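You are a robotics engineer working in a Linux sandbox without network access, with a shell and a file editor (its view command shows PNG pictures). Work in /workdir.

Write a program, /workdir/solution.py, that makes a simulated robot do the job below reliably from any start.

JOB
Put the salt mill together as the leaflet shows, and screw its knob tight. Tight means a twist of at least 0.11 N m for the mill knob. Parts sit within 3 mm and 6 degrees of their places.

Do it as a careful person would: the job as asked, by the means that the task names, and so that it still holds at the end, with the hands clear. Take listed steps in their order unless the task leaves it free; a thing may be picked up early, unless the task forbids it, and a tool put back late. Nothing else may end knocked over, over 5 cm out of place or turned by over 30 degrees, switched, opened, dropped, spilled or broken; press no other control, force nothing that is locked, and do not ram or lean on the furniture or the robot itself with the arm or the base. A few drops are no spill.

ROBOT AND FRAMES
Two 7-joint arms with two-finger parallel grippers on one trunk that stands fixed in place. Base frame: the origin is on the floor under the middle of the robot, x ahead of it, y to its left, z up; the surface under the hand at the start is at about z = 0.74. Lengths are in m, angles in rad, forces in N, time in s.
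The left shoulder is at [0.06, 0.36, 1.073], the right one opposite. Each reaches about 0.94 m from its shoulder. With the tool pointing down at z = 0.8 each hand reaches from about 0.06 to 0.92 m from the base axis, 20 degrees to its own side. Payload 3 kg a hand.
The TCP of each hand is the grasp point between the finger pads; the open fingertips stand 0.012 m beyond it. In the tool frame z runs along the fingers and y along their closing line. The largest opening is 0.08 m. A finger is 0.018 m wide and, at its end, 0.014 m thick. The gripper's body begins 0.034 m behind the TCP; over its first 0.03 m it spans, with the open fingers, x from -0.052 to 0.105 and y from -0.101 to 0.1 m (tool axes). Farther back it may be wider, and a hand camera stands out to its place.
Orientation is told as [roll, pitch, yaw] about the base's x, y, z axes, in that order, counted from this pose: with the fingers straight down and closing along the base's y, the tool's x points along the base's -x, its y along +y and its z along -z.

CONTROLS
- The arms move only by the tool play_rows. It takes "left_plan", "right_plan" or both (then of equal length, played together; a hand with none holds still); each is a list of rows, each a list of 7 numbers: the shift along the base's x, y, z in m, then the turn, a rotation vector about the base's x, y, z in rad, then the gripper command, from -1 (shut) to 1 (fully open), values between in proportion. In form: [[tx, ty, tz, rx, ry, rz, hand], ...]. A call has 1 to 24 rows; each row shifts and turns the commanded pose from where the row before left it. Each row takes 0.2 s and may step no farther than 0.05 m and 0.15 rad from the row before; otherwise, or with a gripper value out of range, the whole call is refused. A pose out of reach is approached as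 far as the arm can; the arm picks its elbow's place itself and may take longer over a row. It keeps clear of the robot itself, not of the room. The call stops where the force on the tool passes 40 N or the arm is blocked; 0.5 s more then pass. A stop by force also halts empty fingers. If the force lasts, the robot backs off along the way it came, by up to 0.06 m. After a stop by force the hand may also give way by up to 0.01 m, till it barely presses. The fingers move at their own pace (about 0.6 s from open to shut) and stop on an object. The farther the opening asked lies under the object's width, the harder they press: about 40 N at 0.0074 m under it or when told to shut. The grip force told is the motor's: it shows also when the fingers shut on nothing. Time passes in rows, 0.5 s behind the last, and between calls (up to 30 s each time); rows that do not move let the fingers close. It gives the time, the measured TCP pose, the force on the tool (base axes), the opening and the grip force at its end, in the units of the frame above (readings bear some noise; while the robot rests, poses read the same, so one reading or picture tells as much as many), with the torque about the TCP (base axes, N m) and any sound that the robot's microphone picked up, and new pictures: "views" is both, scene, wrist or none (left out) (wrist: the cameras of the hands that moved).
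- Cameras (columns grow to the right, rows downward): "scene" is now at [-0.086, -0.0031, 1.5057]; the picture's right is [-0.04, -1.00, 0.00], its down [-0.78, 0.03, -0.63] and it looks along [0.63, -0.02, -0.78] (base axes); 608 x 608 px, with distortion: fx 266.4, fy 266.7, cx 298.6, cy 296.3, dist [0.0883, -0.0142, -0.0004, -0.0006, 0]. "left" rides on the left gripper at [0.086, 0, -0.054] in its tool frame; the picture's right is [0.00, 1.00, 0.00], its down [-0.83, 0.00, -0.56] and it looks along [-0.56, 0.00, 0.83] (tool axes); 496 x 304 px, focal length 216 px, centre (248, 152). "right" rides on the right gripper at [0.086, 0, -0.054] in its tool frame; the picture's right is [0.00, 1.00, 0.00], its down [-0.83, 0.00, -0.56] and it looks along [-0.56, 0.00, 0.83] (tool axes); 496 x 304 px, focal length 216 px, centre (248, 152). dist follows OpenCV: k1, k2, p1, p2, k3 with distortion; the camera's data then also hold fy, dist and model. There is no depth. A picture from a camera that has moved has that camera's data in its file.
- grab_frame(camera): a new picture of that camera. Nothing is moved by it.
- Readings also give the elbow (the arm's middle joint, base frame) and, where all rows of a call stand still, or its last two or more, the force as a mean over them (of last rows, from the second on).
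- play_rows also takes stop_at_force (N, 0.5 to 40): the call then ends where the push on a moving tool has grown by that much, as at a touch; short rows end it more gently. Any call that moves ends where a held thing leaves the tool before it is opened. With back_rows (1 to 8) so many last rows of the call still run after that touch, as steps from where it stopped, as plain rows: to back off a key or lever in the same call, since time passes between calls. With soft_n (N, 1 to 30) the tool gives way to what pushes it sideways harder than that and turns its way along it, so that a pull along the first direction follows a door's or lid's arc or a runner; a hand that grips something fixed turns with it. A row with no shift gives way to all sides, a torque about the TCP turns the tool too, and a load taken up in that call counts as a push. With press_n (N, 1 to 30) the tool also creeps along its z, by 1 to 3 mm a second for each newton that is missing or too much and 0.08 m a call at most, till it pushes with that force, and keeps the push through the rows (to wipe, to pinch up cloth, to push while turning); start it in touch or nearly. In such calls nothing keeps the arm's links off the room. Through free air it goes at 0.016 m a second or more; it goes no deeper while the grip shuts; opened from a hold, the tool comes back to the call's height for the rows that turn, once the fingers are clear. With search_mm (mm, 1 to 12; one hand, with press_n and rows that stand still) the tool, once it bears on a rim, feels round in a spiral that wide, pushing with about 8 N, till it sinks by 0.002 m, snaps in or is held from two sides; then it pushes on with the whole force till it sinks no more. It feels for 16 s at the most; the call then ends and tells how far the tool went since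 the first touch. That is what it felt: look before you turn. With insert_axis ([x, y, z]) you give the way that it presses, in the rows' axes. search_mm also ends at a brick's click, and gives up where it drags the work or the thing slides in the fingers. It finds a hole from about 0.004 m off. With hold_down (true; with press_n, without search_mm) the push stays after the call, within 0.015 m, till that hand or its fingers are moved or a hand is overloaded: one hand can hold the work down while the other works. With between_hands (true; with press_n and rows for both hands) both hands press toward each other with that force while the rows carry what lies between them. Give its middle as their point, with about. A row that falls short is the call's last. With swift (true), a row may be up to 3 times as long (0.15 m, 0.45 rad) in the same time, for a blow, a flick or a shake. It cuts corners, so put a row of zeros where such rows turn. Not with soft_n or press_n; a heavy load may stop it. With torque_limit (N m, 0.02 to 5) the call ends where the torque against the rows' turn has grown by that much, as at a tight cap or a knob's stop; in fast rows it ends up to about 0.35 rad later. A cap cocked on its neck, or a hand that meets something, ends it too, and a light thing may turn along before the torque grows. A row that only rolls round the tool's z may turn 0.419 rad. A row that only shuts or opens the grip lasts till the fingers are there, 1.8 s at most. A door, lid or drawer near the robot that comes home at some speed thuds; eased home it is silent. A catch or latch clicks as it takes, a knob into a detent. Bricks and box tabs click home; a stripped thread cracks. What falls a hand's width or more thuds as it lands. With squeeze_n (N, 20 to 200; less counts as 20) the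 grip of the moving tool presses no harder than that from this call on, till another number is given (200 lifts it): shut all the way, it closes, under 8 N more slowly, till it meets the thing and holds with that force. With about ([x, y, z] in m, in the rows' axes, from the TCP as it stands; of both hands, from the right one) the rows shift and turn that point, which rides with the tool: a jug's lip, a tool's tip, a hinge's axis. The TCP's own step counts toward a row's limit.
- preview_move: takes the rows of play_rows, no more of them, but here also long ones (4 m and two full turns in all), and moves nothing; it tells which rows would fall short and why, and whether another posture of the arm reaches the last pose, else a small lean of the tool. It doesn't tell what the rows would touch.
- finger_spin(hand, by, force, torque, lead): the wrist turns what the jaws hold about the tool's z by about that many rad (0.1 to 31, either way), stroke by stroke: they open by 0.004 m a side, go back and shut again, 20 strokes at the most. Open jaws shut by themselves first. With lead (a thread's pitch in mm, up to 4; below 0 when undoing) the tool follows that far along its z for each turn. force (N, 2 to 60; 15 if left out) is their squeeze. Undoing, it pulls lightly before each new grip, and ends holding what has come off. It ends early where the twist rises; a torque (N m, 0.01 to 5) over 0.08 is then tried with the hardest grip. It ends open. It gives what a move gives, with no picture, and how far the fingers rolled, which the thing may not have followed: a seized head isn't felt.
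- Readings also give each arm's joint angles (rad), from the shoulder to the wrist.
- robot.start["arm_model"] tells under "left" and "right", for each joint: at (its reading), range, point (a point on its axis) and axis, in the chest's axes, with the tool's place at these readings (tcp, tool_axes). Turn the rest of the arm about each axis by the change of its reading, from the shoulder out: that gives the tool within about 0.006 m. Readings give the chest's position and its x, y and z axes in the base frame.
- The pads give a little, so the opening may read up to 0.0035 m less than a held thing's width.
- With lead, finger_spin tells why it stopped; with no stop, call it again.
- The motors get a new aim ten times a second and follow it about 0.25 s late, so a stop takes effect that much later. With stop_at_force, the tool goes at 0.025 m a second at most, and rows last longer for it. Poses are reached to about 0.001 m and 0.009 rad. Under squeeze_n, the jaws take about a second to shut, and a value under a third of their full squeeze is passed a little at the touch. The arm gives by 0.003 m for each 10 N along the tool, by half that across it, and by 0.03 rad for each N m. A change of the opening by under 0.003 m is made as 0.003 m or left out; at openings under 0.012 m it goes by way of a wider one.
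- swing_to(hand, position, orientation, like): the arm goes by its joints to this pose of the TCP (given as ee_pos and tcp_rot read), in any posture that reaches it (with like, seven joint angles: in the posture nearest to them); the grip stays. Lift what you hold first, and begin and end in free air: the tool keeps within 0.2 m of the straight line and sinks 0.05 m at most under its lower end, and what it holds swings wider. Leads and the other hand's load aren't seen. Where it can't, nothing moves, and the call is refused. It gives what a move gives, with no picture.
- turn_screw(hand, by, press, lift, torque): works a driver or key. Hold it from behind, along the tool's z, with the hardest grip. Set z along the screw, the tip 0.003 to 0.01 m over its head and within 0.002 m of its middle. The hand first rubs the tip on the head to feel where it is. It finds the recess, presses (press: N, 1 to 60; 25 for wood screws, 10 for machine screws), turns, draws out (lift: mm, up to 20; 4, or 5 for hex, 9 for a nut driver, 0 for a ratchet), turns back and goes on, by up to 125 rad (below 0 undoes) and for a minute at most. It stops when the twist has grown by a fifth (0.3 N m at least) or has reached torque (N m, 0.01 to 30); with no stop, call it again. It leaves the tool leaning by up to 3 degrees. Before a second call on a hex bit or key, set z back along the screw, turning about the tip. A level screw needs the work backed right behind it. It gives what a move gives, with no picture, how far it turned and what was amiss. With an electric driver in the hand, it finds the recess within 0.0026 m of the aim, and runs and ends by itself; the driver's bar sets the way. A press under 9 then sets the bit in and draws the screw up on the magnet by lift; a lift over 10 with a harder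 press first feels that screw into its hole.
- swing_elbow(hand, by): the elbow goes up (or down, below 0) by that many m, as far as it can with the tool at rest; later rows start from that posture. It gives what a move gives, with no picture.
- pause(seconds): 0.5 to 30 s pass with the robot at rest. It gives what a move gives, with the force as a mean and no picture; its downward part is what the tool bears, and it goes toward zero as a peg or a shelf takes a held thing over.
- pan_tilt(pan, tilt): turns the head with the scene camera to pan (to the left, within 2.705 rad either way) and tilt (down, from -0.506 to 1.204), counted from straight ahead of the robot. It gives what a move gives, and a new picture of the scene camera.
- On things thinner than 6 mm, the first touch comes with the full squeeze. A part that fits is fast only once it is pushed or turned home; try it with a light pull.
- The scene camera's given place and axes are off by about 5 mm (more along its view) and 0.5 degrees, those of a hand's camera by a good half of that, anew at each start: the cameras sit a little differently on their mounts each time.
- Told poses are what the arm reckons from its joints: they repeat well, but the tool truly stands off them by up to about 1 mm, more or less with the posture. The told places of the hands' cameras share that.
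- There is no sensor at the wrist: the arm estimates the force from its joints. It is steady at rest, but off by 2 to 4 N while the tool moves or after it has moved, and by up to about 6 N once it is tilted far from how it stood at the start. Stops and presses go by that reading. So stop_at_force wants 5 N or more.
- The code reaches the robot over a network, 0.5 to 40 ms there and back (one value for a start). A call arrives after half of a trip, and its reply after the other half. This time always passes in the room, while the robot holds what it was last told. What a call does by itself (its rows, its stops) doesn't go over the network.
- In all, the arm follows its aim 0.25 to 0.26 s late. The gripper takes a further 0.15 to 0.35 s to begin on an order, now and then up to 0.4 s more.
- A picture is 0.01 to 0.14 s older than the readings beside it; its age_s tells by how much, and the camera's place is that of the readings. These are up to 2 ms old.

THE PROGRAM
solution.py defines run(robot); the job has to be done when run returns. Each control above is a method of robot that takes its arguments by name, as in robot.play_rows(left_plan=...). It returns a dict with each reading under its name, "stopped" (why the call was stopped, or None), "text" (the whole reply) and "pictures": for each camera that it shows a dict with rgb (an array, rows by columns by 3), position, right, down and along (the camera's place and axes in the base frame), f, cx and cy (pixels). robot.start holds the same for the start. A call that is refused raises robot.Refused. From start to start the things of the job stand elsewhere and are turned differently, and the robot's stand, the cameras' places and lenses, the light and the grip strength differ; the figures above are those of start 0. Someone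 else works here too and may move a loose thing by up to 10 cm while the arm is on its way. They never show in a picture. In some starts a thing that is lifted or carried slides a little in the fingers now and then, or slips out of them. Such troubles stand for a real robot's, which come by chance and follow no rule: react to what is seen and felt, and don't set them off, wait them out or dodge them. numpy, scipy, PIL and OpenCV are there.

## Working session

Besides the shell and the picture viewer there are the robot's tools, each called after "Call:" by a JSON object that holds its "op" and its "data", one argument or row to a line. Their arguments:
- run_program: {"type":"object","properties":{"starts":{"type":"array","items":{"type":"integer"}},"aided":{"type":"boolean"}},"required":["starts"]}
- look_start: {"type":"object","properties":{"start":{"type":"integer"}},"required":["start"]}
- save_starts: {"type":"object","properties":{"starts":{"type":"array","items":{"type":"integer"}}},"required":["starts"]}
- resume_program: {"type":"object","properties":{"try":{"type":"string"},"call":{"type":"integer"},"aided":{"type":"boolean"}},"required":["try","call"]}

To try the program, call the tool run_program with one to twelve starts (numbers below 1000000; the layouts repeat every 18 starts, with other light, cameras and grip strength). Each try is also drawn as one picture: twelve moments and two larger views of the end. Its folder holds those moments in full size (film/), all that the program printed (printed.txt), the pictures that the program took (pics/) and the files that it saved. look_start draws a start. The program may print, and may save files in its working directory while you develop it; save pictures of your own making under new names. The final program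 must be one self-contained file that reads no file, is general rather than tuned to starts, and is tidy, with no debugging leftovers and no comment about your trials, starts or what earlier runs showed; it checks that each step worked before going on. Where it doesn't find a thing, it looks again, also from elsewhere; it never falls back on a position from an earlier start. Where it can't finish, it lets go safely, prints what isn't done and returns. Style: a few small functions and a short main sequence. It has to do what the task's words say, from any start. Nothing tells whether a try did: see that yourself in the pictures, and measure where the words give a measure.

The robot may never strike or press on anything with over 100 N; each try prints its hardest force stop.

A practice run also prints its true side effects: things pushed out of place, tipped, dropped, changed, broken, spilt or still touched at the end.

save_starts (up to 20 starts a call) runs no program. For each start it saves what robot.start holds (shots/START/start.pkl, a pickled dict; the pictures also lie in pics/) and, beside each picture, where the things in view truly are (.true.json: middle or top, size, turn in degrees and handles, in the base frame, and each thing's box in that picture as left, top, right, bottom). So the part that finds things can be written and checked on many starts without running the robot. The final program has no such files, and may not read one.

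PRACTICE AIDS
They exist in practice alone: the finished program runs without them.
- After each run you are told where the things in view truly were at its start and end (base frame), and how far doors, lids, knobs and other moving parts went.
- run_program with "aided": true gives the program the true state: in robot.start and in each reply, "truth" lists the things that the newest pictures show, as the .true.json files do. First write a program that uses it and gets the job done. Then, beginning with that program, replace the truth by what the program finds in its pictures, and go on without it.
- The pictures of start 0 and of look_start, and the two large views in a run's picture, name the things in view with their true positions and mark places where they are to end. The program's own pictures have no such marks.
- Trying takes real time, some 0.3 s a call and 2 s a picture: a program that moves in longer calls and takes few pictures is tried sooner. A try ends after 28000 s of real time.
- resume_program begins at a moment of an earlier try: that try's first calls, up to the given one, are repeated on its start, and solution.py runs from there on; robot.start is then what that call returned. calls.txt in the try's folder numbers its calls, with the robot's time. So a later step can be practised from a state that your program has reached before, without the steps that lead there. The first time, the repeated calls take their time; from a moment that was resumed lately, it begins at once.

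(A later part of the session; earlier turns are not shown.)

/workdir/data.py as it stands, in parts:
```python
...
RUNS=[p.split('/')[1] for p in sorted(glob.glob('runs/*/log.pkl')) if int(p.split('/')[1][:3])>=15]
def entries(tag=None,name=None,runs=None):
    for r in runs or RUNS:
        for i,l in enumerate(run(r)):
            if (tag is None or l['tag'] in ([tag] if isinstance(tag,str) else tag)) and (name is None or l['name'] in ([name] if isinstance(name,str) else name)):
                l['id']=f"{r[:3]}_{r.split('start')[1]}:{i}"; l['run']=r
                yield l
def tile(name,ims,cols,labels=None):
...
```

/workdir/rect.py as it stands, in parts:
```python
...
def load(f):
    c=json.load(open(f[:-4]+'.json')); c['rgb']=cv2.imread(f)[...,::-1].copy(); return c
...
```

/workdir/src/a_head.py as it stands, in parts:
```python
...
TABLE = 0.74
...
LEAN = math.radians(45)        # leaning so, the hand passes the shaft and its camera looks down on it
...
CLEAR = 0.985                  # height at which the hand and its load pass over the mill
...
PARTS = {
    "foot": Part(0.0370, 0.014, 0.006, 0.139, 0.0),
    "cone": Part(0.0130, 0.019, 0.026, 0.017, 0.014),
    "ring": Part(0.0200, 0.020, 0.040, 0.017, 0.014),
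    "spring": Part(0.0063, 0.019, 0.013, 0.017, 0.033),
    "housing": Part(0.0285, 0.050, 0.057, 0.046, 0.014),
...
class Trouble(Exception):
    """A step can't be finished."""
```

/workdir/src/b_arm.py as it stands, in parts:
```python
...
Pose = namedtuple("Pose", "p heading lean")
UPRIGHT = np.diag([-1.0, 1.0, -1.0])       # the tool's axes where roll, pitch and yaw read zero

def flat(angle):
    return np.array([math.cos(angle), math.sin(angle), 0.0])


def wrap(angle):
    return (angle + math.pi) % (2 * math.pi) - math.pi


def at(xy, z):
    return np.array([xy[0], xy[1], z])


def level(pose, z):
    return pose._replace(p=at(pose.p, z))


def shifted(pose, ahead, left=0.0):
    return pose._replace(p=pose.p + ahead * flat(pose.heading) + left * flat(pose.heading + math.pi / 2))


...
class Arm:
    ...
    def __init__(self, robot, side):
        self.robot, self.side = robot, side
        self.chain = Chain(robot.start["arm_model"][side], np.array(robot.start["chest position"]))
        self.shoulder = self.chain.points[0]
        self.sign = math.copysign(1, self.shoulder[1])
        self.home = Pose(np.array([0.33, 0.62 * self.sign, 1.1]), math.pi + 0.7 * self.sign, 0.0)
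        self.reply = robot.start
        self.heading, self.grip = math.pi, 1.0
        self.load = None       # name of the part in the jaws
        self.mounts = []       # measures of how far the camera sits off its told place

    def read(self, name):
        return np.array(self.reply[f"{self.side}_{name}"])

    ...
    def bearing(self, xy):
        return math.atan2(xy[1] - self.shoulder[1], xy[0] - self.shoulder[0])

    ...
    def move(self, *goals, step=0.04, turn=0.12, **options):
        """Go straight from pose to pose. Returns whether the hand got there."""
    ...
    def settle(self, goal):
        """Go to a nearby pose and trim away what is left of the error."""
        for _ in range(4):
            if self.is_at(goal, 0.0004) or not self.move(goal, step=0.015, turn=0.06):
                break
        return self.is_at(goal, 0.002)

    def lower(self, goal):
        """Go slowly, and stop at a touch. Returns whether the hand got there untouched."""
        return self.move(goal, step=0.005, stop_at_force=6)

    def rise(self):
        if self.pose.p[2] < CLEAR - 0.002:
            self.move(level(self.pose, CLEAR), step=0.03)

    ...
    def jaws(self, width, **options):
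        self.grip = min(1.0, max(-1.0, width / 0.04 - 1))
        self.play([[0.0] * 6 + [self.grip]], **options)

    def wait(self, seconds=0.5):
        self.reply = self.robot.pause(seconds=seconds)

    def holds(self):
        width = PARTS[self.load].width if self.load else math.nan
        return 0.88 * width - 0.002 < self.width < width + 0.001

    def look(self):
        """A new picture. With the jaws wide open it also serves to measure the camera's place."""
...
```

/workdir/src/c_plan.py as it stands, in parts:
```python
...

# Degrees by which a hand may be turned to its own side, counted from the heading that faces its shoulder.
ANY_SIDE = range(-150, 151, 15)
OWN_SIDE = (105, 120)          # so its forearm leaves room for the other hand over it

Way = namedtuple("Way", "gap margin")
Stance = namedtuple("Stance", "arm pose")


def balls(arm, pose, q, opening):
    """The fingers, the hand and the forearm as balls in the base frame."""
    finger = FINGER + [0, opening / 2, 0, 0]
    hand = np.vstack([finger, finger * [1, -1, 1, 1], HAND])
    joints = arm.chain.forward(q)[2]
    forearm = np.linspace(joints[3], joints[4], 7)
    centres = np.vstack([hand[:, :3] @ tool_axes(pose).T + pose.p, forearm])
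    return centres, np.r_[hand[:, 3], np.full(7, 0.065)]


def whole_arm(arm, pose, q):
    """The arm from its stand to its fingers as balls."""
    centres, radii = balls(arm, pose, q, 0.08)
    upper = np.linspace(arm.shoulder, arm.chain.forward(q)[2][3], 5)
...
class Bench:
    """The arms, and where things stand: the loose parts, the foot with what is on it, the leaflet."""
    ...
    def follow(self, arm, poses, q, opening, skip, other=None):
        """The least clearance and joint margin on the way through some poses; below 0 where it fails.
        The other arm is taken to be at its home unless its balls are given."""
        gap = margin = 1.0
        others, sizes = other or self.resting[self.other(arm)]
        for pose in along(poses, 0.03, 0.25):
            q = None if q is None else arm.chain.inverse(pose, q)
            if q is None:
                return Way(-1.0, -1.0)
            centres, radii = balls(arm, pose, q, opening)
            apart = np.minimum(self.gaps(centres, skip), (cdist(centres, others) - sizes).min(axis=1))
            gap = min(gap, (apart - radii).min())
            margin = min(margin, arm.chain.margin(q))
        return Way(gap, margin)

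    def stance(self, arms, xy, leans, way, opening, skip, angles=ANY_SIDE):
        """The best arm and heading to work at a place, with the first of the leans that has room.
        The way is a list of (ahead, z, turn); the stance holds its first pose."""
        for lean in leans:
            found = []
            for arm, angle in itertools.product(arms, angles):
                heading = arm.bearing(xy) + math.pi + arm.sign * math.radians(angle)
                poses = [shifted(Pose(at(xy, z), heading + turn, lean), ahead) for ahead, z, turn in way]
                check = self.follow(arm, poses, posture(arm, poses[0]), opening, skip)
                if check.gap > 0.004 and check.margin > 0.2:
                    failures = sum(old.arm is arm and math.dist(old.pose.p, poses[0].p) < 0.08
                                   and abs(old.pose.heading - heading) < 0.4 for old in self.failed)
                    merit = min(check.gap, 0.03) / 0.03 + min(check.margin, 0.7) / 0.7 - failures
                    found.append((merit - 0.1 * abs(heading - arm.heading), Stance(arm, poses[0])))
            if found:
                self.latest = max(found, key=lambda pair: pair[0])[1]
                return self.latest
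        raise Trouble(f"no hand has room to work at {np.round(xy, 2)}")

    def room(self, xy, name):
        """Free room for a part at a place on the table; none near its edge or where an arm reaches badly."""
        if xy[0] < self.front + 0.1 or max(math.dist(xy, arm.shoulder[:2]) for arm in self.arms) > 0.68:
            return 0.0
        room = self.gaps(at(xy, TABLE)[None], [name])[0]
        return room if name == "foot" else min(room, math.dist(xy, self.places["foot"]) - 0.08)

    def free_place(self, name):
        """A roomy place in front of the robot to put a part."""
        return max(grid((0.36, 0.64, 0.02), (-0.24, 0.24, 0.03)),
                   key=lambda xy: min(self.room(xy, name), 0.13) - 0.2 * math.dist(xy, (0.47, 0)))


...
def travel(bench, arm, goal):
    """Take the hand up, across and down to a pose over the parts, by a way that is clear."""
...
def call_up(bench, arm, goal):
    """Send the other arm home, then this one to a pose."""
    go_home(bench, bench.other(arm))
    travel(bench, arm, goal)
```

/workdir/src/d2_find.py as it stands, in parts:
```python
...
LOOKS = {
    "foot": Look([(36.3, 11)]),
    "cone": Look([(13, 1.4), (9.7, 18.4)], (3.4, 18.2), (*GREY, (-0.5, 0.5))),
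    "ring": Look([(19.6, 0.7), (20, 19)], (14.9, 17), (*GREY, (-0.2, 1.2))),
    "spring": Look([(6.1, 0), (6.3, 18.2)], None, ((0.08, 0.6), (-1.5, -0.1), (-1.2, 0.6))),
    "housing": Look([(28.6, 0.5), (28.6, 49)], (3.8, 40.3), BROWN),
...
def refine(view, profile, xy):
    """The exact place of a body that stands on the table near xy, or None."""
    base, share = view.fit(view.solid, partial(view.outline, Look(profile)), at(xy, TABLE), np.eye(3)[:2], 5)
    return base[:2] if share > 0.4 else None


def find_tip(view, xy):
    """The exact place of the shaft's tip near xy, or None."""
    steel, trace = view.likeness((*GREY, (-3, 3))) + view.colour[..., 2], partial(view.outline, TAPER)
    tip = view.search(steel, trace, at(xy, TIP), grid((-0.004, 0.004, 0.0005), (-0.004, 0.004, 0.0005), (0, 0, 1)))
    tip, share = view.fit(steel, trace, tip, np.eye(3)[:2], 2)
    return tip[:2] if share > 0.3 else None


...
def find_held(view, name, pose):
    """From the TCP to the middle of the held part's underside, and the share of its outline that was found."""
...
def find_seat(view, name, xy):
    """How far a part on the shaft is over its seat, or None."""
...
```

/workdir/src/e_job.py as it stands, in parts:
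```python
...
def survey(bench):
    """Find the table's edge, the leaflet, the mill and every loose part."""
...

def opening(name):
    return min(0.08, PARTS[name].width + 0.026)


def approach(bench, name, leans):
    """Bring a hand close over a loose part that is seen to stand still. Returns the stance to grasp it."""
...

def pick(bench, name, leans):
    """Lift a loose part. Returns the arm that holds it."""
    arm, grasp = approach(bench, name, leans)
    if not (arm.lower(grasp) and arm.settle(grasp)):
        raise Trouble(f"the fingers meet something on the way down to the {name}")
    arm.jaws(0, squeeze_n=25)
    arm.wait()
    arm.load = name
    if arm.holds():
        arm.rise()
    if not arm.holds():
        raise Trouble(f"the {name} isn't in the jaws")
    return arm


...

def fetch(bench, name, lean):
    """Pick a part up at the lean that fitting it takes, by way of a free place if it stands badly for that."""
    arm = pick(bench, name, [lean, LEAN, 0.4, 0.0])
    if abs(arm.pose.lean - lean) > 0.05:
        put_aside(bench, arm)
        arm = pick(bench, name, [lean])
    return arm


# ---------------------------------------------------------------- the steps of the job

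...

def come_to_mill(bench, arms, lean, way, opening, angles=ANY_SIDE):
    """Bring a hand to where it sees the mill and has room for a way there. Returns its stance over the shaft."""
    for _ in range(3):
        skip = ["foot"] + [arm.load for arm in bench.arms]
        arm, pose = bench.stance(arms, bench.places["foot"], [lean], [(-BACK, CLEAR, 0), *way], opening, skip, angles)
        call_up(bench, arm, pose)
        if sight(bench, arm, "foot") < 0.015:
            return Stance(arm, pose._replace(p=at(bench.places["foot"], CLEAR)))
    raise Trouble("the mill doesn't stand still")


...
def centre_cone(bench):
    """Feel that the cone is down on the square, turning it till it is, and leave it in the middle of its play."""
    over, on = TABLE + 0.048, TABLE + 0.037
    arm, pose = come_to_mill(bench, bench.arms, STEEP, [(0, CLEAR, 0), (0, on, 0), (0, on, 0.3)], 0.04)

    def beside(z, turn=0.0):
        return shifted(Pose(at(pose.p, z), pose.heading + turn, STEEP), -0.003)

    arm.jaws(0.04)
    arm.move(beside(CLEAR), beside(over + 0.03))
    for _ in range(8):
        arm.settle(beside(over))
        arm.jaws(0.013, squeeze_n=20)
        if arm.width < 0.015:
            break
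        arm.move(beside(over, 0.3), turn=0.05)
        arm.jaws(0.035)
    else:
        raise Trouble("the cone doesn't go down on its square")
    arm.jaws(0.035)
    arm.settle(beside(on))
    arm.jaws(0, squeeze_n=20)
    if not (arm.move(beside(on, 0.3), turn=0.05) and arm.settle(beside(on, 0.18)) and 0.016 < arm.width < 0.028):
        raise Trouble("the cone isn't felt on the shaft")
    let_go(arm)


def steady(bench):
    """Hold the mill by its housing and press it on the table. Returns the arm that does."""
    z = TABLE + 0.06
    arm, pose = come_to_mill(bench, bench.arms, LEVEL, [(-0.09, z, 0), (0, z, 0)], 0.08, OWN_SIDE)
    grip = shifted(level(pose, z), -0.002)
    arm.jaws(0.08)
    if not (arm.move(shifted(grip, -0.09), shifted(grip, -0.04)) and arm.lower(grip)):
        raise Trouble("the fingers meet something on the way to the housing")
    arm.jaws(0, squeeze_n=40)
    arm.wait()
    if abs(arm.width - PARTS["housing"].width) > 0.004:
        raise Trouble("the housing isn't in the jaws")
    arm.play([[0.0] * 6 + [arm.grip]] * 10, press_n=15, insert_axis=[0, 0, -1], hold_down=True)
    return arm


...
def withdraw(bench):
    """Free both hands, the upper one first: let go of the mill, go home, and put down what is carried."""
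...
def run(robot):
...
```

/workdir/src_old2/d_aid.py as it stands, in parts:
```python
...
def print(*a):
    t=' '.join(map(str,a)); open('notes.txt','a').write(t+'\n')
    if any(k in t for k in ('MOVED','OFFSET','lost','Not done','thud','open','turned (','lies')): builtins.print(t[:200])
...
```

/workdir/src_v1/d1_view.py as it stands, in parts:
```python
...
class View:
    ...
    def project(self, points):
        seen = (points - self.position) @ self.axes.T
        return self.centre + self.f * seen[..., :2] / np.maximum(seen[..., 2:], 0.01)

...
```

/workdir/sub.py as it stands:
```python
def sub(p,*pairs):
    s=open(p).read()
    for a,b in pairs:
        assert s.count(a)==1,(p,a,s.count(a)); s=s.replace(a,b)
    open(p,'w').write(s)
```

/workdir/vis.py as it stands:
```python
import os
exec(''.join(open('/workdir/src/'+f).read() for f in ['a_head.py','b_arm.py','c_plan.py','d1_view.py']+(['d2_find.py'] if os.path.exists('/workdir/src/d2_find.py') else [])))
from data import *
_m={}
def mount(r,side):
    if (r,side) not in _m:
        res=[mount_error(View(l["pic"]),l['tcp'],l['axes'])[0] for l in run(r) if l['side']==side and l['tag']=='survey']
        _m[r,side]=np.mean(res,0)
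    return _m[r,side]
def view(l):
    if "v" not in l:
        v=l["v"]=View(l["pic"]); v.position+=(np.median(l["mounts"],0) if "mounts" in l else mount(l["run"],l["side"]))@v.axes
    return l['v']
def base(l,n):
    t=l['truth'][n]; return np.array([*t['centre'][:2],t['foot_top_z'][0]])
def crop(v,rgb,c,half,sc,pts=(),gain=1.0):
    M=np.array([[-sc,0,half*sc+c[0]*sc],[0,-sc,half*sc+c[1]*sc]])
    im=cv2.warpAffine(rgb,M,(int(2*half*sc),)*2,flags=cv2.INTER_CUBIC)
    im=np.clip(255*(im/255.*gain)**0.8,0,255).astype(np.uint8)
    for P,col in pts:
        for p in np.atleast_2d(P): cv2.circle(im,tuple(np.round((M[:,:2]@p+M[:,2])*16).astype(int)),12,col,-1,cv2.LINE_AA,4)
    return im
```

View /workdir/runs/032_start100/film.png

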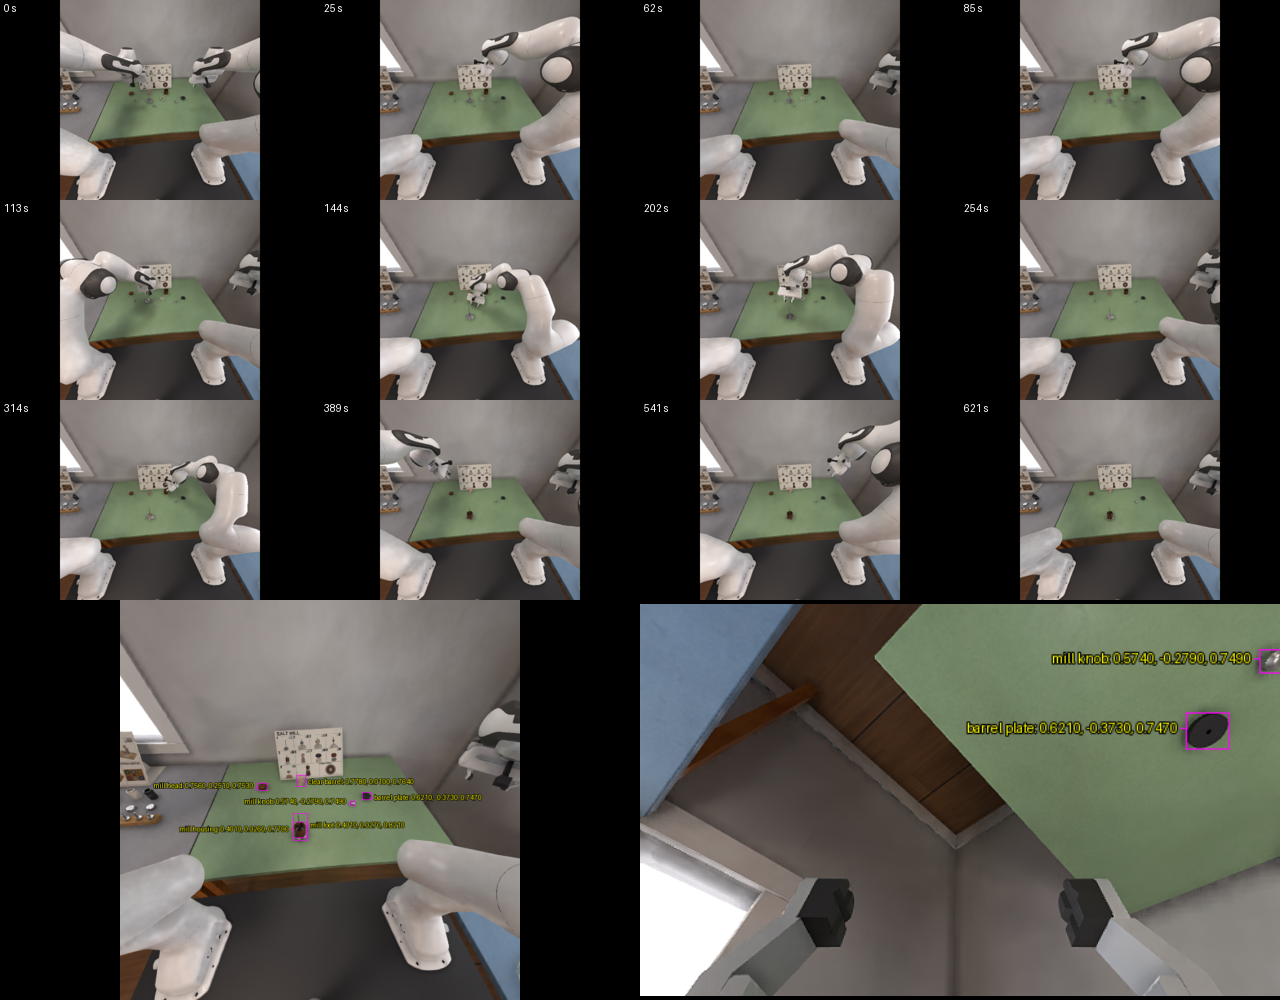

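```bash
cd /workdir && python - <<'E'
from sub import sub
sub('src/e_job.py',('beside(on, 0.18)','beside(on, 0.13)'))
sub('src/b_arm.py',('''        self.load = None       # name of the part in the jaws
''','''        self.load = None       # name of the part in the jaws
        self.hold = None       # how it is held
'''),
('''        width = PARTS[self.load].width if self.load else math.nan
        return 0.88 * width - 0.002 < self.width < width + 0.001
''','''        return self.load is not None and 0.8 * self.hold.width - 0.002 < self.width < self.hold.width + 0.002
'''),
('''UPRIGHT = np''','''# A part's width between the jaws, and the hand's lean and height at which the part is set on the table.
Hold = namedtuple("Hold", "width lean z")
UPRIGHT = np'''))
sub('src/c_plan.py',('''# Degrees by which a hand may be turned to its own side, counted from the heading that faces its shoulder.
ANY_SIDE = range(-150, 151, 15)
OWN_SIDE = (105, 120)          # so its forearm leaves room for the other hand over it

Way = namedtuple("Way", "gap margin")
Stance = namedtuple("Stance", "arm pose")
''','''Way = namedtuple("Way", "gap margin")
Stance = namedtuple("Stance", "arm pose")


def any_side(arm, facing):
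    """Headings for a hand, given the one that faces its shoulder."""
    return facing + np.radians(np.arange(-150, 151, 15))


def own_side(arm, facing):
    """Headings at which the forearm leaves room for the other hand over it."""
    return facing + arm.sign * np.radians([105, 120])


def only(*headings):
    return lambda arm, facing: [facing + wrap(heading - facing) for heading in headings]
'''),
('skip, angles=ANY_SIDE):','skip, headings=any_side):'),
('''            for arm, angle in itertools.product(arms, angles):
                heading = arm.bearing(xy) + math.pi + arm.sign * math.radians(angle)
''','''            for arm, heading in [(arm, heading) for arm in arms for heading in headings(arm, arm.bearing(xy) + math.pi)]:
'''),
('''            gap = min(gap, (apart - radii).min())
''','''            gap = min(gap, (apart - radii).min(), centres[-1, 2] - TABLE - 0.09)
'''))
sub('src/e_job.py',('opening, angles=ANY_SIDE):','opening, headings=any_side):'),('opening, skip, angles)','opening, skip, headings)'),('OWN_SIDE','own_side'))
s=open('src/e_job.py').read()
a=s.index('def pick('); b=s.index('def fetch(')
s=s[:a]+'''def lift(stance, name, hold):
    """Go down to a part, grasp it and lift it."""
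    arm, grasp = stance
    if not (arm.lower(grasp) and arm.settle(grasp)):
        raise Trouble(f"the fingers meet something on the way down to the {name}")
    arm.jaws(0, squeeze_n=25)
    arm.wait()
    arm.load, arm.hold = name, hold
    if arm.holds():
        arm.rise()
    if not arm.holds():
        raise Trouble(f"the {name} isn't in the jaws")


def pick(bench, name, leans):
    """Lift a part that stands upright. Returns the arm that holds it."""
    stance = approach(bench, name, leans)
    lift(stance, name, Hold(PARTS[name].width, stance.pose.lean, stance.pose.p[2]))
    return stance.arm


def let_go(arm):
    arm.jaws(arm.width + 0.016)
    arm.load = None
    arm.rise()


def put_aside(bench, arm):
    """Set the held part down on a free place in front of the robot. Returns the hand's heading there."""
    name, (width, lean, low) = arm.load, arm.hold
    place = bench.free_place(name)
    _, pose = bench.stance([arm], place, [lean], [(0, CLEAR, 0), (0, low, 0)], opening(width), [name])
    travel(bench, arm, pose)
    arm.move(level(pose, low + 0.035))
    arm.lower(level(pose, low - 0.0005))
    if not arm.holds():
        raise Trouble(f"the {name} slipped out")
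    let_go(arm)
    bench.places[name] = place
    return pose.heading


'''+s[b:]
s=s.replace('''def opening(name):
    return min(0.08, PARTS[name].width + 0.026)''','''def opening(width):
    return min(0.08, width + 0.026)''').replace('opening(name)','opening(part.width)')
a=s.index('# ---------------------------------------------------------------- the steps of the job')
s=s[:a]+'''# ---------------------------------------------------------------- parts that have toppled

FLOOR = TABLE + 0.017          # the TCP stays so high at the leans from BACKWARD to FORWARD
BACKWARD, FORWARD = math.radians(-30), math.radians(50)


def shift_part(bench, name, grips):
    """Carry a part to a free place by the first grip that has room. A grip is the TCP's place, the leans,
    the headings, and the hold that it gives. Returns the grip's number and the hand's heading at the end."""
    for number, (point, lean, headings, hold) in enumerate(grips):
        way = [(0, CLEAR, 0), (0, point[2], 0)]
        try:
            arm, pose = bench.stance(bench.arms, point[:2], [lean], way, opening(hold.width), [name], headings)
        except Trouble:
            continue
        call_up(bench, arm, pose)
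        arm.jaws(opening(hold.width))
        arm.move(level(pose, point[2] + 0.05))
        lift(Stance(arm, pose._replace(p=point)), name, hold)
        return number, put_aside(bench, arm)
    raise Trouble(f"no hand has room to get at the {name}")


def grips_to_raise(name, xy, top):
    """Grips for a part that lies with its top towards a heading: two that stand it up, then some that just move it."""
    part = PARTS[name]
    point, stands = at(xy, max(FLOOR, TABLE + part.radius)) + 0.006 * flat(top), max(FLOOR, TABLE + part.height / 2 + 0.006)
    grips = [(point, BACKWARD, only(top), Hold(part.width, FORWARD, stands)),
             (point, FORWARD, only(top + math.pi), Hold(part.width, BACKWARD, stands))]
    for width, z, turn in ((part.width, point[2], 0), (part.height, max(FLOOR, TABLE + 2 * part.radius - 0.008), math.pi / 2)):
        grips += [(at(xy, z), lean, only(top + turn, top + turn + math.pi), Hold(width, lean, z)) for lean in (0, 0.4, LEAN)]
    return grips


def grips_to_flip(name, xy):
    """Grips for a part that stands on its top: one that tips it over, then some that just move it."""
    part = PARTS[name]
    point = at(xy, TABLE + part.grasp)
    if part.height < part.radius:          # a disc won't lie on its side, so it is tipped on past that
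        tipped = Hold(part.width, math.radians(75), TABLE + 0.043)
    else:
        tipped = Hold(part.width, FORWARD, max(FLOOR, TABLE + part.radius))
    return [(point, BACKWARD, any_side, tipped)] + [(point, lean, any_side, Hold(part.width, lean, point[2])) for lean in (LEAN, 0.4, 0)]


'''+s[a:]
open('src/e_job.py','w').write(s)
E
grep -n "opening(" src/e_job.py | cut -c1-150
cat > body_flip.py <<'E'
def _run(robot):
    b=Bench(robot); survey(b)
    def shots(n,state,h=0.0):
        STACK.append((f'{state} {h:.3f}',n)); P=PARTS[n]
        hover=TABLE+max(P.height,2*P.radius*(P.height>P.radius))+0.035
        arm,p=b.stance(b.arms,b.places[n],[LEAN,0.4,0],[(0,CLEAR,0),(0,hover,0)],0.08,[n])
        call_up(b,arm,p); arm.jaws(0.08); arm.look()
        def upd():
            if n in LOG[-1]['seen']: b.places[n]=np.array(TRUTH[n]['centre'][:2])
        upd()
        arm.move(p._replace(p=at(b.places[n],hover))); v=arm.look(); upd()
        arm.move(shifted(p._replace(p=at(b.places[n],hover)),-0.08)); arm.look()
        t=TRUTH[n]; print(n,state,t['centre'],t['tilt'],t['yaw'],round(math.degrees(h))%360,n in LOG[-1]['seen'])
        STACK.pop(); arm.rise()
    tops={}
    def each(f,names):
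        for n in names:
            for k in range(2):
                try: f(n); break
                except (Trouble,robot.Refused) as e: print(n,e); withdraw(b); shots(n,'odd')
    def lay(n):
        k=1
        while k: k,h=shift_part(b,n,grips_to_flip(n,b.places[n]))
        tops[n]=h; shots(n,'lying' if n not in('plate','head') else 'inverted',h+math.pi)
    def invert(n):
        k,h=shift_part(b,n,grips_to_raise(n,b.places[n],tops[n])[:2]); shots(n,'inverted')
    def both(n): lay(n); invert(n)
    each(lay,('cone','ring','spring','knob','housing','barrel'))
    try: survey(b)
    except Trouble as e: print(e)
    each(lambda n:(shots(n,'lying',tops[n]+math.pi),invert(n)),('cone','ring','knob','housing','barrel','spring'))
    each(lay,('plate','head'))
    try: survey(b)
    except Trouble as e: print(e)
E
./dbg.sh body_flip.py
```

```text
45:def opening(width):
54:        arm, pose = bench.stance(bench.arms, bench.places[name], leans, [(0, CLEAR, 0), (0, low, 0)], opening(part.width), [name])
56:        arm.jaws(opening(part.width))
61:            way = bench.follow(arm, [level(grasp, z), grasp], arm.read("joint angles"), opening(part.width), [name])
100:    _, pose = bench.stance([arm], place, [lean], [(0, CLEAR, 0), (0, low, 0)], opening(width), [name])
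132:            arm, pose = bench.stance(bench.arms, point[:2], [lean], way, opening(hold.width), [name], headings)
136:        arm.jaws(opening(hold.width))
230:    thread(bench, arm, come_to_mill(bench, [arm], LEAN, way, opening(part.width)).pose, TIP - TABLE - part.seat)
```

Call:
{"op": "run_program", "data": {
  "starts": [3,9],
  "aided": true
}}

```text
start 3: the program ran to its end; ended at 506 s after 293 calls; force stops 0; side effects: none; picture: runs/033_start3/film.png
truly, at the start (base frame, m): mill foot middle [0.617, -0.142, 0.821], turned 7.0 degrees; grinding cone middle [0.593, 0.157, 0.749], turned 98.0 degrees; grinding ring middle [0.695, -0.056, 0.75], turned -69.0 degrees; mill spring middle [0.749, -0.149, 0.749], turned -148.0 degrees; mill housing middle [0.442, -0.038, 0.765], turned -135.0 degrees; clear barrel middle [0.618, 0.071, 0.77], turned 111.0 degrees; barrel plate middle [0.676, -0.388, 0.747], turned -57.0 degrees; mill head middle [0.578, 0.311, 0.753], turned -31.0 degrees; mill knob middle [0.563, -0.037, 0.749], turned 42.0 degrees
truly, at the end (base frame, m): mill foot middle [0.617, -0.142, 0.821], turned 7.0 degrees; grinding cone middle [0.355, 0.061, 0.751], turned -76.0 degrees; grinding ring middle [0.355, -0.183, 0.76], turned 74.0 degrees; mill spring middle [0.383, 0.245, 0.746], turned 63.0 degrees; mill housing middle [0.453, -0.045, 0.769], turned -139.0 degrees; clear barrel middle [0.606, 0.056, 0.764], turned -140.0 degrees; barrel plate middle [0.676, -0.388, 0.747], turned -57.0 degrees; mill head middle [0.578, 0.311, 0.753], turned -31.0 degrees; mill knob middle [0.334, 0.049, 0.749], turned -167.0 degrees
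cone lying [0.464, 0.118, 0.752] 113 -17.0 59 True
113s [6] TROUBLE in [('put_aside', '')] Trouble('the left hand has no clear way')
ring the left hand has no clear way
120s SWING left [0.33 0.62 1.1 ] [-0.63 -0.86 -0.17  2.91 -0.17  0.56  0.04] [-0.63 -0.86 -0.16  2.91 -0.16  0.56  0.04] []
144s     play_rows ['left hand out of reach, approached as far as the arm can: row 3 (row 3: the arm is stretched; short by 0.009 m and 0.0 rad)']
ring odd [0.355, -0.183, 0.76] 90 74.0 0 True
ring the left hand has no clear way
ring odd [0.355, -0.183, 0.76] 90 74.0 0 True
spring lying [0.383, 0.245, 0.746] 90 63.0 332 True
knob lying [0.336, 0.05, 0.749] 180 -165.0 210 True
housing lying [0.453, -0.045, 0.769] 90 -139.0 131 True
barrel lying [0.606, 0.056, 0.764] 90 -140.0 129 True
424s [34] TROUBLE in [('survey', '')] Trouble('not seen on the table: housing')
not seen on the table: housing
439s SWING right [ 0.33 -0.62  1.1 ] [-0.64 -0.56 -0.11  2.54 -0.07  1.16 -0.  ] [-0.65 -0.56 -0.1   2.54 -0.06  1.16 -0.01] []
cone lying [0.464, 0.118, 0.752] 113 -17.0 59 True
cone inverted [0.355, 0.061, 0.751] 165 -76.0 0 True
Traceback (most recent call last):
  File "solution.py", line 1141, in run
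    try: _run(Spy(robot))
         ~~~~^^^^^^^^^^^^
  File "solution.py", line 1174, in _run
    each(lambda n:(shots(n,'lying',tops[n]+math.pi),invert(n)),('cone','ring','knob','housing','barrel','spring'))
    ~~~~^^^^^^^^^^^^^^^^^^^^^^^^^^^^^^^^^^^^^^^^^^^^^^^^^^^^^^^^^^^^^^^^^^^^^^^^^^^^^^^^^^^^^^^^^^^^^^^^^^^^^^^^^^
  File "solution.py", line 1162, in each
    try: f(n); break
         ~^^^
  File "solution.py", line 1174, in <lambda>
    each(lambda n:(shots(n,'lying',tops[n]+math.pi),invert(n)),('cone','ring','knob','housing','barrel','spring'))
                                   ~~~~^^^
KeyError: 'ring'

end 41 pictures {'cone': 0.738, 'spring': 0.737}

start 9: the program ran to its end; ended at 603 s after 377 calls; force stops 0; side effects: mill knob is still touched; picture: runs/033_start9/film.png
truly, at the start (base frame, m): mill foot middle [0.418, 0.052, 0.821], turned 39.0 degrees; grinding cone middle [0.67, 0.201, 0.749], turned -147.0 degrees; grinding ring middle [0.536, 0.023, 0.75], turned 23.0 degrees; mill spring middle [0.62, -0.138, 0.749], turned -168.0 degrees; mill housing middle [0.656, -0.425, 0.765], turned -132.0 degrees; clear barrel middle [0.563, -0.071, 0.77], turned 90.0 degrees; barrel plate middle [0.712, -0.312, 0.747], turned 131.0 degrees; mill head middle [0.657, -0.057, 0.753], turned 119.0 degrees; mill knob middle [0.536, -0.316, 0.749], turned 10.0 degrees; salt mill leaflet middle [0.899, -0.061, 0.873], turned -86.0 degrees
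truly, at the end (base frame, m): mill foot middle [0.418, 0.052, 0.821], turned 39.0 degrees; grinding cone middle [0.524, -0.121, 0.749], turned 0.0 degrees; grinding ring middle [0.359, 0.243, 0.76], turned 54.0 degrees; mill housing middle [0.37, -0.138, 0.769], turned -156.0 degrees; clear barrel middle [0.58, -0.019, 0.764], turned 141.0 degrees; barrel plate middle [0.712, -0.312, 0.747], turned 131.0 degrees; mill head middle [0.657, -0.057, 0.753], turned 119.0 degrees; mill knob middle [0.336, -0.624, 1.093], turned -125.0 degrees

  File "solution.py", line 1174, in <lambda>
    each(lambda n:(shots(n,'lying',tops[n]+math.pi),invert(n)),('cone','ring','knob','housing','barrel','spring'))
                                                    ~~~~~~^^^
  File "solution.py", line 1169, in invert
    k,h=shift_part(b,n,grips_to_raise(n,b.places[n],tops[n])[:2]); shots(n,'inverted')
        ~~~~~~~~~~^^^^^^^^^^^^^^^^^^^^^^^^^^^^^^^^^^^^^^^^^^^^^^^
  File "solution.py", line 850, in shift_part
    return number, put_aside(bench, arm)
                   ~~~~~~~~~^^^^^^^^^^^^
  File "solution.py", line 1124, in g
    r=f(*a,**k); t=TRUTH.get(n or (arm and arm.load) or 'foot')
  File "solution.py", line 811, in put_aside
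    _, pose = bench.stance([arm], place, [lean], [(0, CLEAR, 0), (0, low, 0)], opening(width), [name])
              ~~~~~~~~~~~~^^^^^^^^^^^^^^^^^^^^^^^^^^^^^^^^^^^^^^^^^^^^^^^^^^^^^^^^^^^^^^^^^^^^^^^^^^^^
  File "solution.py", line 371, in stance
    raise Trouble(f"no hand has room to work at {np.round(xy, 2)}")
<run_path>.Trouble: no hand has room to work at [ 0.46 -0.09]

During handling of the above exception, another exception occurred:

Traceback (most recent call last):
  File "solution.py", line 1141, in run
    try: _run(Spy(robot))
         ~~~~^^^^^^^^^^^^
  File "solution.py", line 1174, in _run
    each(lambda n:(shots(n,'lying',tops[n]+math.pi),invert(n)),('cone','ring','knob','housing','barrel','spring'))
    ~~~~^^^^^^^^^^^^^^^^^^^^^^^^^^^^^^^^^^^^^^^^^^^^^^^^^^^^^^^^^^^^^^^^^^^^^^^^^^^^^^^^^^^^^^^^^^^^^^^^^^^^^^^^^^
  File "solution.py", line 1163, in each
    except (Trouble,robot.Refused) as e: print(n,e); withdraw(b); shots(n,'odd')
                                                     ~~~~~~~~^^^
  File "solution.py", line 1124, in g
    r=f(*a,**k); t=TRUTH.get(n or (arm and arm.load) or 'foot')
  File "solution.py", line 1057, in withdraw
    put_aside(bench, arm)
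    ~~~~~~~~~^^^^^^^^^^^^
  File "solution.py", line 1124, in g
    r=f(*a,**k); t=TRUTH.get(n or (arm and arm.load) or 'foot')
  File "solution.py", line 811, in put_aside
    _, pose = bench.stance([arm], place, [lean], [(0, CLEAR, 0), (0, low, 0)], opening(width), [name])
              ~~~~~~~~~~~~^^^^^^^^^^^^^^^^^^^^^^^^^^^^^^^^^^^^^^^^^^^^^^^^^^^^^^^^^^^^^^^^^^^^^^^^^^^^
  File "solution.py", line 371, in stance
    raise Trouble(f"no hand has room to work at {np.round(xy, 2)}")
<run_path>.Trouble: no hand has room to work at [ 0.46 -0.09]

end 59 pictures {'cone': 0.74, 'spring': 0.737}
```

```bash
cd /workdir; cut -c1-200 runs/033_start9/printed.txt | grep -v "^ " | head -40; echo; grep -n "put_aside\|play_rows" runs/033_start3/notes.txt | cut -c1-260 | head -40
```

```text
cone lying [0.439, -0.169, 0.753] 90 43.0 215 True
ring lying [0.359, 0.243, 0.76] 90 54.0 323 True
spring lying [0.576, 0.048, 0.746] 90 19.0 114 True
knob lying [0.466, -0.094, 0.752] 90 81.0 169 True
housing lying [0.37, -0.138, 0.769] 90 -156.0 114 True
barrel lying [0.58, -0.019, 0.764] 90 141.0 232 True
363s SWING left [0.33 0.62 1.1 ] [-0.6  -0.57 -0.15  2.54 -0.09  1.17  0.01] [-0.61 -0.57 -0.14  2.54 -0.08  1.16  0.01] []
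376s [31] TROUBLE in [('survey', '')] Trouble('not seen on the table: housing')
not seen on the table: housing
400s     play_rows ['left hand out of reach, approached as far as the arm can: row 2 (row 2: the arm is stretched; short by 0.034 m and 0.0 rad)']
cone lying [0.439, -0.169, 0.753] 90 43.0 215 True
404s     play_rows ['left hand out of reach, approached as far as the arm can: row 2 (row 2: joint 4 at its end (1 is at the shoulder); short by 0.018 m and 0.0 rad)']
405s     play_rows ['left hand out of reach, approached as far as the arm can: row 2 (row 2: the arm is stretched; short by 0.001 m and 0.07 rad)']
cone the left hand is stopped on its way
408s     play_rows ['left hand out of reach, approached as far as the arm can: row 1 (row 1: the arm is stretched; short by 0.029 m and 0.052 rad)']
412s SWING left [0.33 0.62 1.1 ] [-0.6  -0.57 -0.15  2.54 -0.09  1.16  0.01] [-0.61 -0.57 -0.14  2.54 -0.08  1.16  0.01] []
cone odd [0.439, -0.169, 0.753] 90 43.0 0 True
cone lying [0.439, -0.169, 0.753] 90 43.0 215 True
cone inverted [0.524, -0.121, 0.749] 180 0.0 0 True
ring lying [0.359, 0.243, 0.76] 90 54.0 323 True
ring no hand has room to get at the ring
ring odd [0.359, 0.243, 0.76] 90 54.0 0 True
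ring lying [0.359, 0.243, 0.76] 90 54.0 323 True
ring no hand has room to get at the ring
ring odd [0.359, 0.243, 0.76] 90 54.0 0 True
knob lying [0.468, -0.092, 0.752] 90 83.0 169 True
592s [58] TROUBLE in [('put_aside', '')] Trouble('no hand has room to work at [ 0.46 -0.09]')
knob no hand has room to work at [ 0.46 -0.09]
603s [58] TROUBLE in [('withdraw', ''), ('put_aside', '')] Trouble('no hand has room to work at [ 0.46 -0.09]')
Traceback (most recent call last):
<run_path>.Trouble: no hand has room to work at [ 0.46 -0.09]

During handling of the above exception, another exception occurred:

Traceback (most recent call last):
<run_path>.Trouble: no hand has room to work at [ 0.46 -0.09]

end 59 pictures {'cone': 0.74, 'spring': 0.737}

5:70s   [3] put_aside  -> 4.1717 left ([0.4605 0.1208 0.9844] h239 l50) w0.0418 | [0.617, -0.142] z0.74 t0 y7.0
6:113s [6] TROUBLE in [('put_aside', '')] Trouble('the left hand has no clear way')
8:137s    [6] put_aside  -> 2.8633 left ([ 0.3605 -0.1797  0.9853] h164 l50) w0.0554 | [0.617, -0.142] z0.74 t0 y7.0
10:144s     play_rows ['left hand out of reach, approached as far as the arm can: row 3 (row 3: the arm is stretched; short by 0.009 m and 0.0 rad)']
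12:204s   [12] put_aside  -> 2.6514 right ([0.3806 0.2394 0.9848] h152 l50) w0.0287 | [0.617, -0.142] z0.74 t0 y7.0
13:252s   [15] put_aside  -> 0.5234 left ([0.3598 0.0595 0.9859] h30 l50) w0.0410 | [0.617, -0.142] z0.74 t0 y7.0
14:304s   [18] put_aside  -> 5.4271 right ([ 0.4398 -0.0307  0.9833] h311 l50) w0.0719 | [0.617, -0.142] z0.74 t0 y7.0
15:338s     play_rows ["stopped in row 8 (right hand): the force on the tool changed by as much as was asked; the commanded pose now lies on the row's line, as far along as the tool got"]
16:342s   [21] put_aside  -> 5.3915 right ([0.5788 0.0588 0.9849] h309 l50) w0.0636 | [0.617, -0.142] z0.74 t0 y7.0
25:479s     play_rows ["stopped in row 8 (left hand): the force on the tool changed by as much as was asked; the commanded pose now lies on the row's line, as far along as the tool got"]
26:482s   [37] put_aside  -> -0.2620 left ([0.3597 0.0598 0.9842] h-15 l-30) w0.0416 | [0.617, -0.142] z0.74 t0 y7.0
```

```bash
cd /workdir && cat > t_ly.py <<'E'
from vis import *
ims=[];lab=[]
for r in ('033_start3','033_start9'):
    L=run(r); done=set()
    for i,l in enumerate(L):
        if l['tag'].startswith(('lying','inv','odd')) and .75<l['tcp'][2]<.9 and L[i-1]['tcp'][2]>.95:
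            n=l['name']; t=l['truth'][n]; key=(n,t['tilt'])
            if key in done: continue
            done.add(key); v=view(l); c=np.array(t['centre']); half=1.25*216*max(PARTS[n].radius,PARTS[n].height/2)*1.3/np.linalg.norm(c-v.position)
            ims.append(crop(v,l['pic']['rgb'],v.project(c),half,110/half,[],1.3)); ims.append(crop(v,np.dstack([v.solid*250]*3),v.project(c),half,110/half)); lab+=[f"{i} {n} {t['tilt']}",'']
tile('/tmp/a.png',ims,6,lab)
E
python t_ly.py 2>/dev/null
```

```text
(no output)
```

View /tmp/a.png

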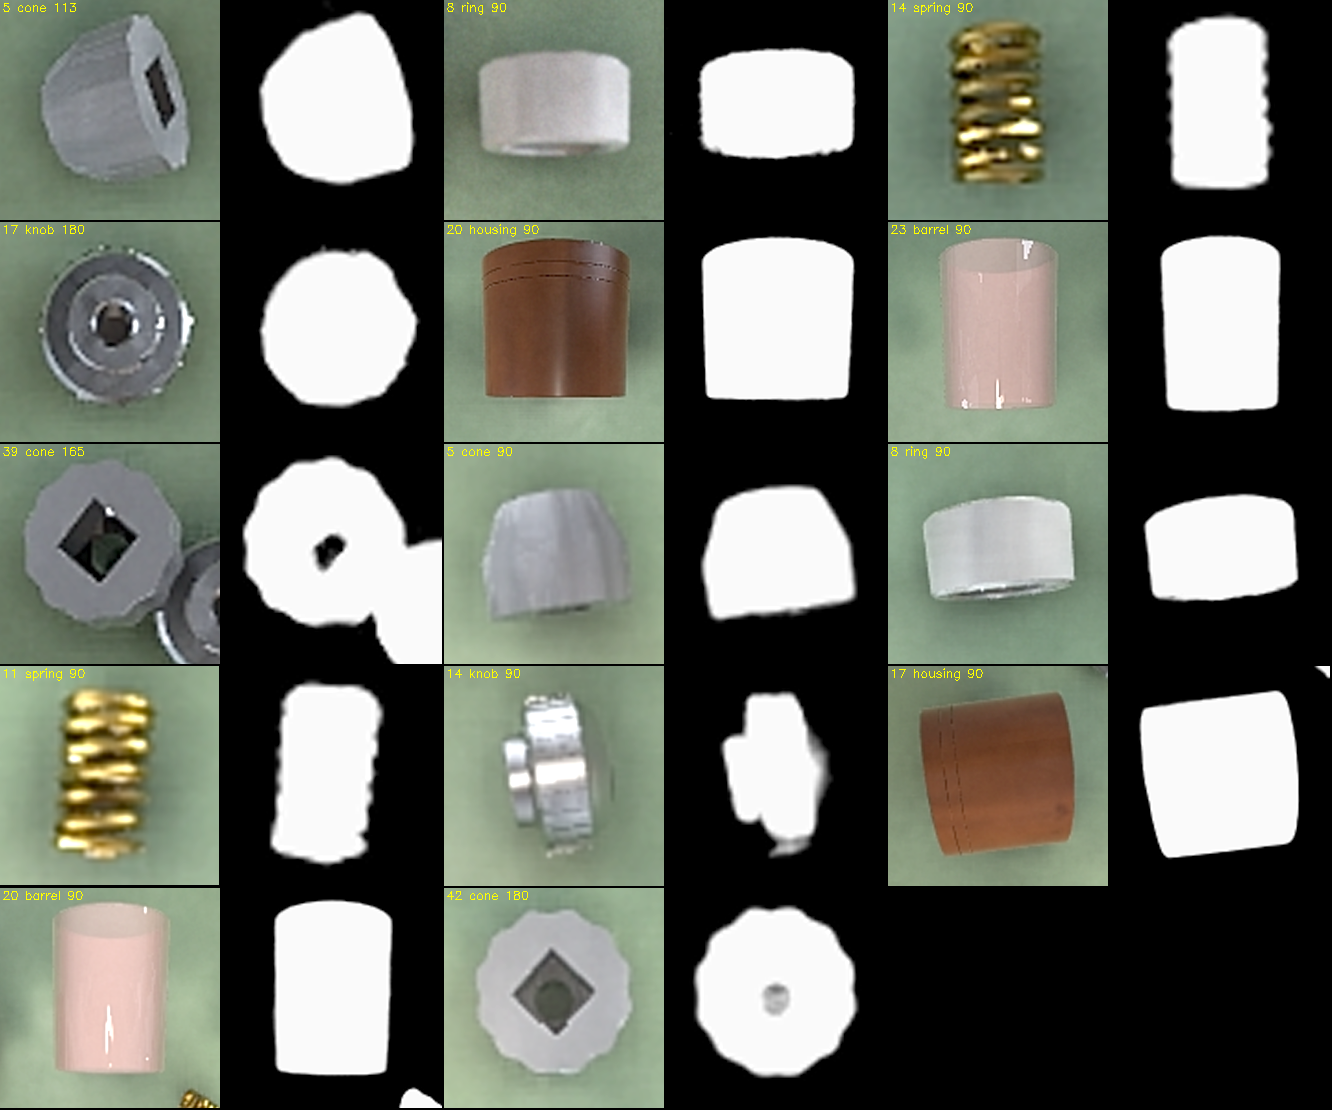

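```bash
cd /workdir && ls shots | head -30 | tr '\n' ' '; nproc; cat > off.py <<'E'
import pickle,glob,types
exec(''.join(open(f).read() for f in sorted(glob.glob('/workdir/src/[a-y]*.py'))))
def bench(s=0):
    r=types.SimpleNamespace(start=pickle.load(open(f'/workdir/shots/{s}/start.pkl','rb')))
    b=Bench(r); b.front=0.24; return b
E
cat > t_reach.py <<'E'
from off import *
from multiprocessing import Pool
def f(xy):
    b=bench(); b.places={'foot':np.array([0.9,0.9])}; n=0; 
    for top in np.radians(np.arange(0,360,20)):
        ok=False
        for point,lean,headings,hold in grips_to_raise('ring',xy,top)[:2]:
            try: b.stance(b.arms,point[:2],[lean],[(0,CLEAR,0),(0,point[2],0)],0.066,['ring'],headings); ok=True
            except Trouble: pass
        n+=ok
    return n
if __name__=='__main__':
    X=np.arange(0.36,0.85,0.06); Y=np.arange(0,0.5,0.08)
    with Pool() as p: R=p.map(f,[np.array([x,y]) for x in X for y in Y])
    print(Y); [print(round(x,2),r) for x,r in zip(X,np.array(R).reshape(len(X),-1))]
E
time python t_reach.py
```

```text
0 1 10 11 12 13 14 15 16 17 2 3 4 5 6 7 8 9 2
[0.   0.08 0.16 0.24 0.32 0.4  0.48]
0.36 [18 18 16 13 12 11 10]
0.42 [18 18 18 15 16 13 12]
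0.48 [18 18 18 18 18 17 16]
0.54 [18 18 18 18 17 16 16]
0.6 [18 18 18 18 16 16 16]
0.66 [17 18 16 16 16 15 15]
0.72 [13 13 13 13 14 13 13]
0.78 [11  9  9  9 10 10  9]
0.84 [7 6 6 6 7 7 6]
real	0m17.325s
user	0m33.585s
sys	0m0.094s
```

```bash
cd /workdir && cat > t_all.py <<'E'
# regression of the close-up measures on the logged runs
from vis import *
import collections,sys
R=[r for r in RUNS if r[:3] in ('018','019','025','031')]
st=collections.defaultdict(list)
for l in entries(('sight','aim','check_seat'),runs=R):
    if 'mounts' not in l: continue
    n=l['name']; t=l['truth']; v=view(l)
    if l['tag']=='sight' and l['tcp'][2]<.9 and n in l['seen'] and t[n]['tilt']==0 and math.dist(t[n]['centre'][:2],l['tcp'][:2])<.02:
        e=refine(v,LOOKS[n].profile,np.array(t[n]['centre'][:2])+[.001,-.001]); st['refine',n].append(np.nan if e is None else 1e3*math.dist(e,t[n]['centre'][:2]))
    if l['tag']=='aim' and l['lean']>.5:
        e=find_tip(v,np.array(t['foot']['centre'][:2])+[.001,-.001]); st['tip',n].append(np.nan if e is None else 1e3*math.dist(e,t['foot']['centre'][:2]))
        o,sh=find_held(v,n,Pose(l['tcp'],l['heading'],l['lean'])); d=l['tcp']+o-base(l,n)
        st['heldxy',n].append(1e3*math.hypot(*d[:2])); st['heldz',n].append(1e3*abs(d[2])); st['share',n].append(-sh)
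    if l['tag']=='check_seat':
        e=find_seat(v,n,np.array(t['foot']['centre'][:2])); st['seat',n].append(np.nan if e is None else 1e3*abs(e))
    l.pop('v')
for k in ('refine','tip','heldxy','heldz','share','seat'):
    print(k,' '.join(f"{n[:4]} {np.nanmedian(a):.2f}/{np.nanmax(a):.2f}"+(f"({np.isnan(a).sum()}nan)" if np.isnan(a).any() else '') for (kk,n),a in st.items() if kk==k))
E
time python t_all.py
```

```text
refine cone 1.19/2.08 ring 0.72/1.93 spri 0.47/2.19 hous 0.62/2.07 barr 0.79/1.71 plat 0.93/2.08 head 0.59/1.97 knob 0.61/1.72
tip cone 0.97/2.01 ring 0.80/1.75 spri 0.82/3.46 hous 1.04/5.23 barr 1.00/2.23 plat 0.99/4.79 head 0.68/2.60 knob 1.72/2.02
heldxy cone 0.56/1.68 ring 0.65/1.89 spri 0.48/1.00 hous 0.50/1.29 barr 0.74/2.08 plat 0.63/1.65 head 0.48/1.37 knob 0.96/1.04
heldz cone 0.25/2.39 ring 0.35/1.70 spri 0.40/3.33 hous 0.40/1.30 barr 0.30/1.00 plat 0.20/1.00 head 0.20/0.80 knob 0.60/0.80
share cone -0.67/-0.55 ring -0.55/-0.42 spri -0.68/-0.58 hous -0.69/-0.65 barr -0.57/-0.47 plat -0.68/-0.53 head -0.65/-0.38 knob -0.40/-0.37
seat ring 2.23/4.93 spri 2.09/7.71 hous 1.31/2.94 barr 2.06/7.61 plat 1.59/3.14 head 1.51/5.29
real	0m28.418s
user	0m27.252s
sys	0m1.280s
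```

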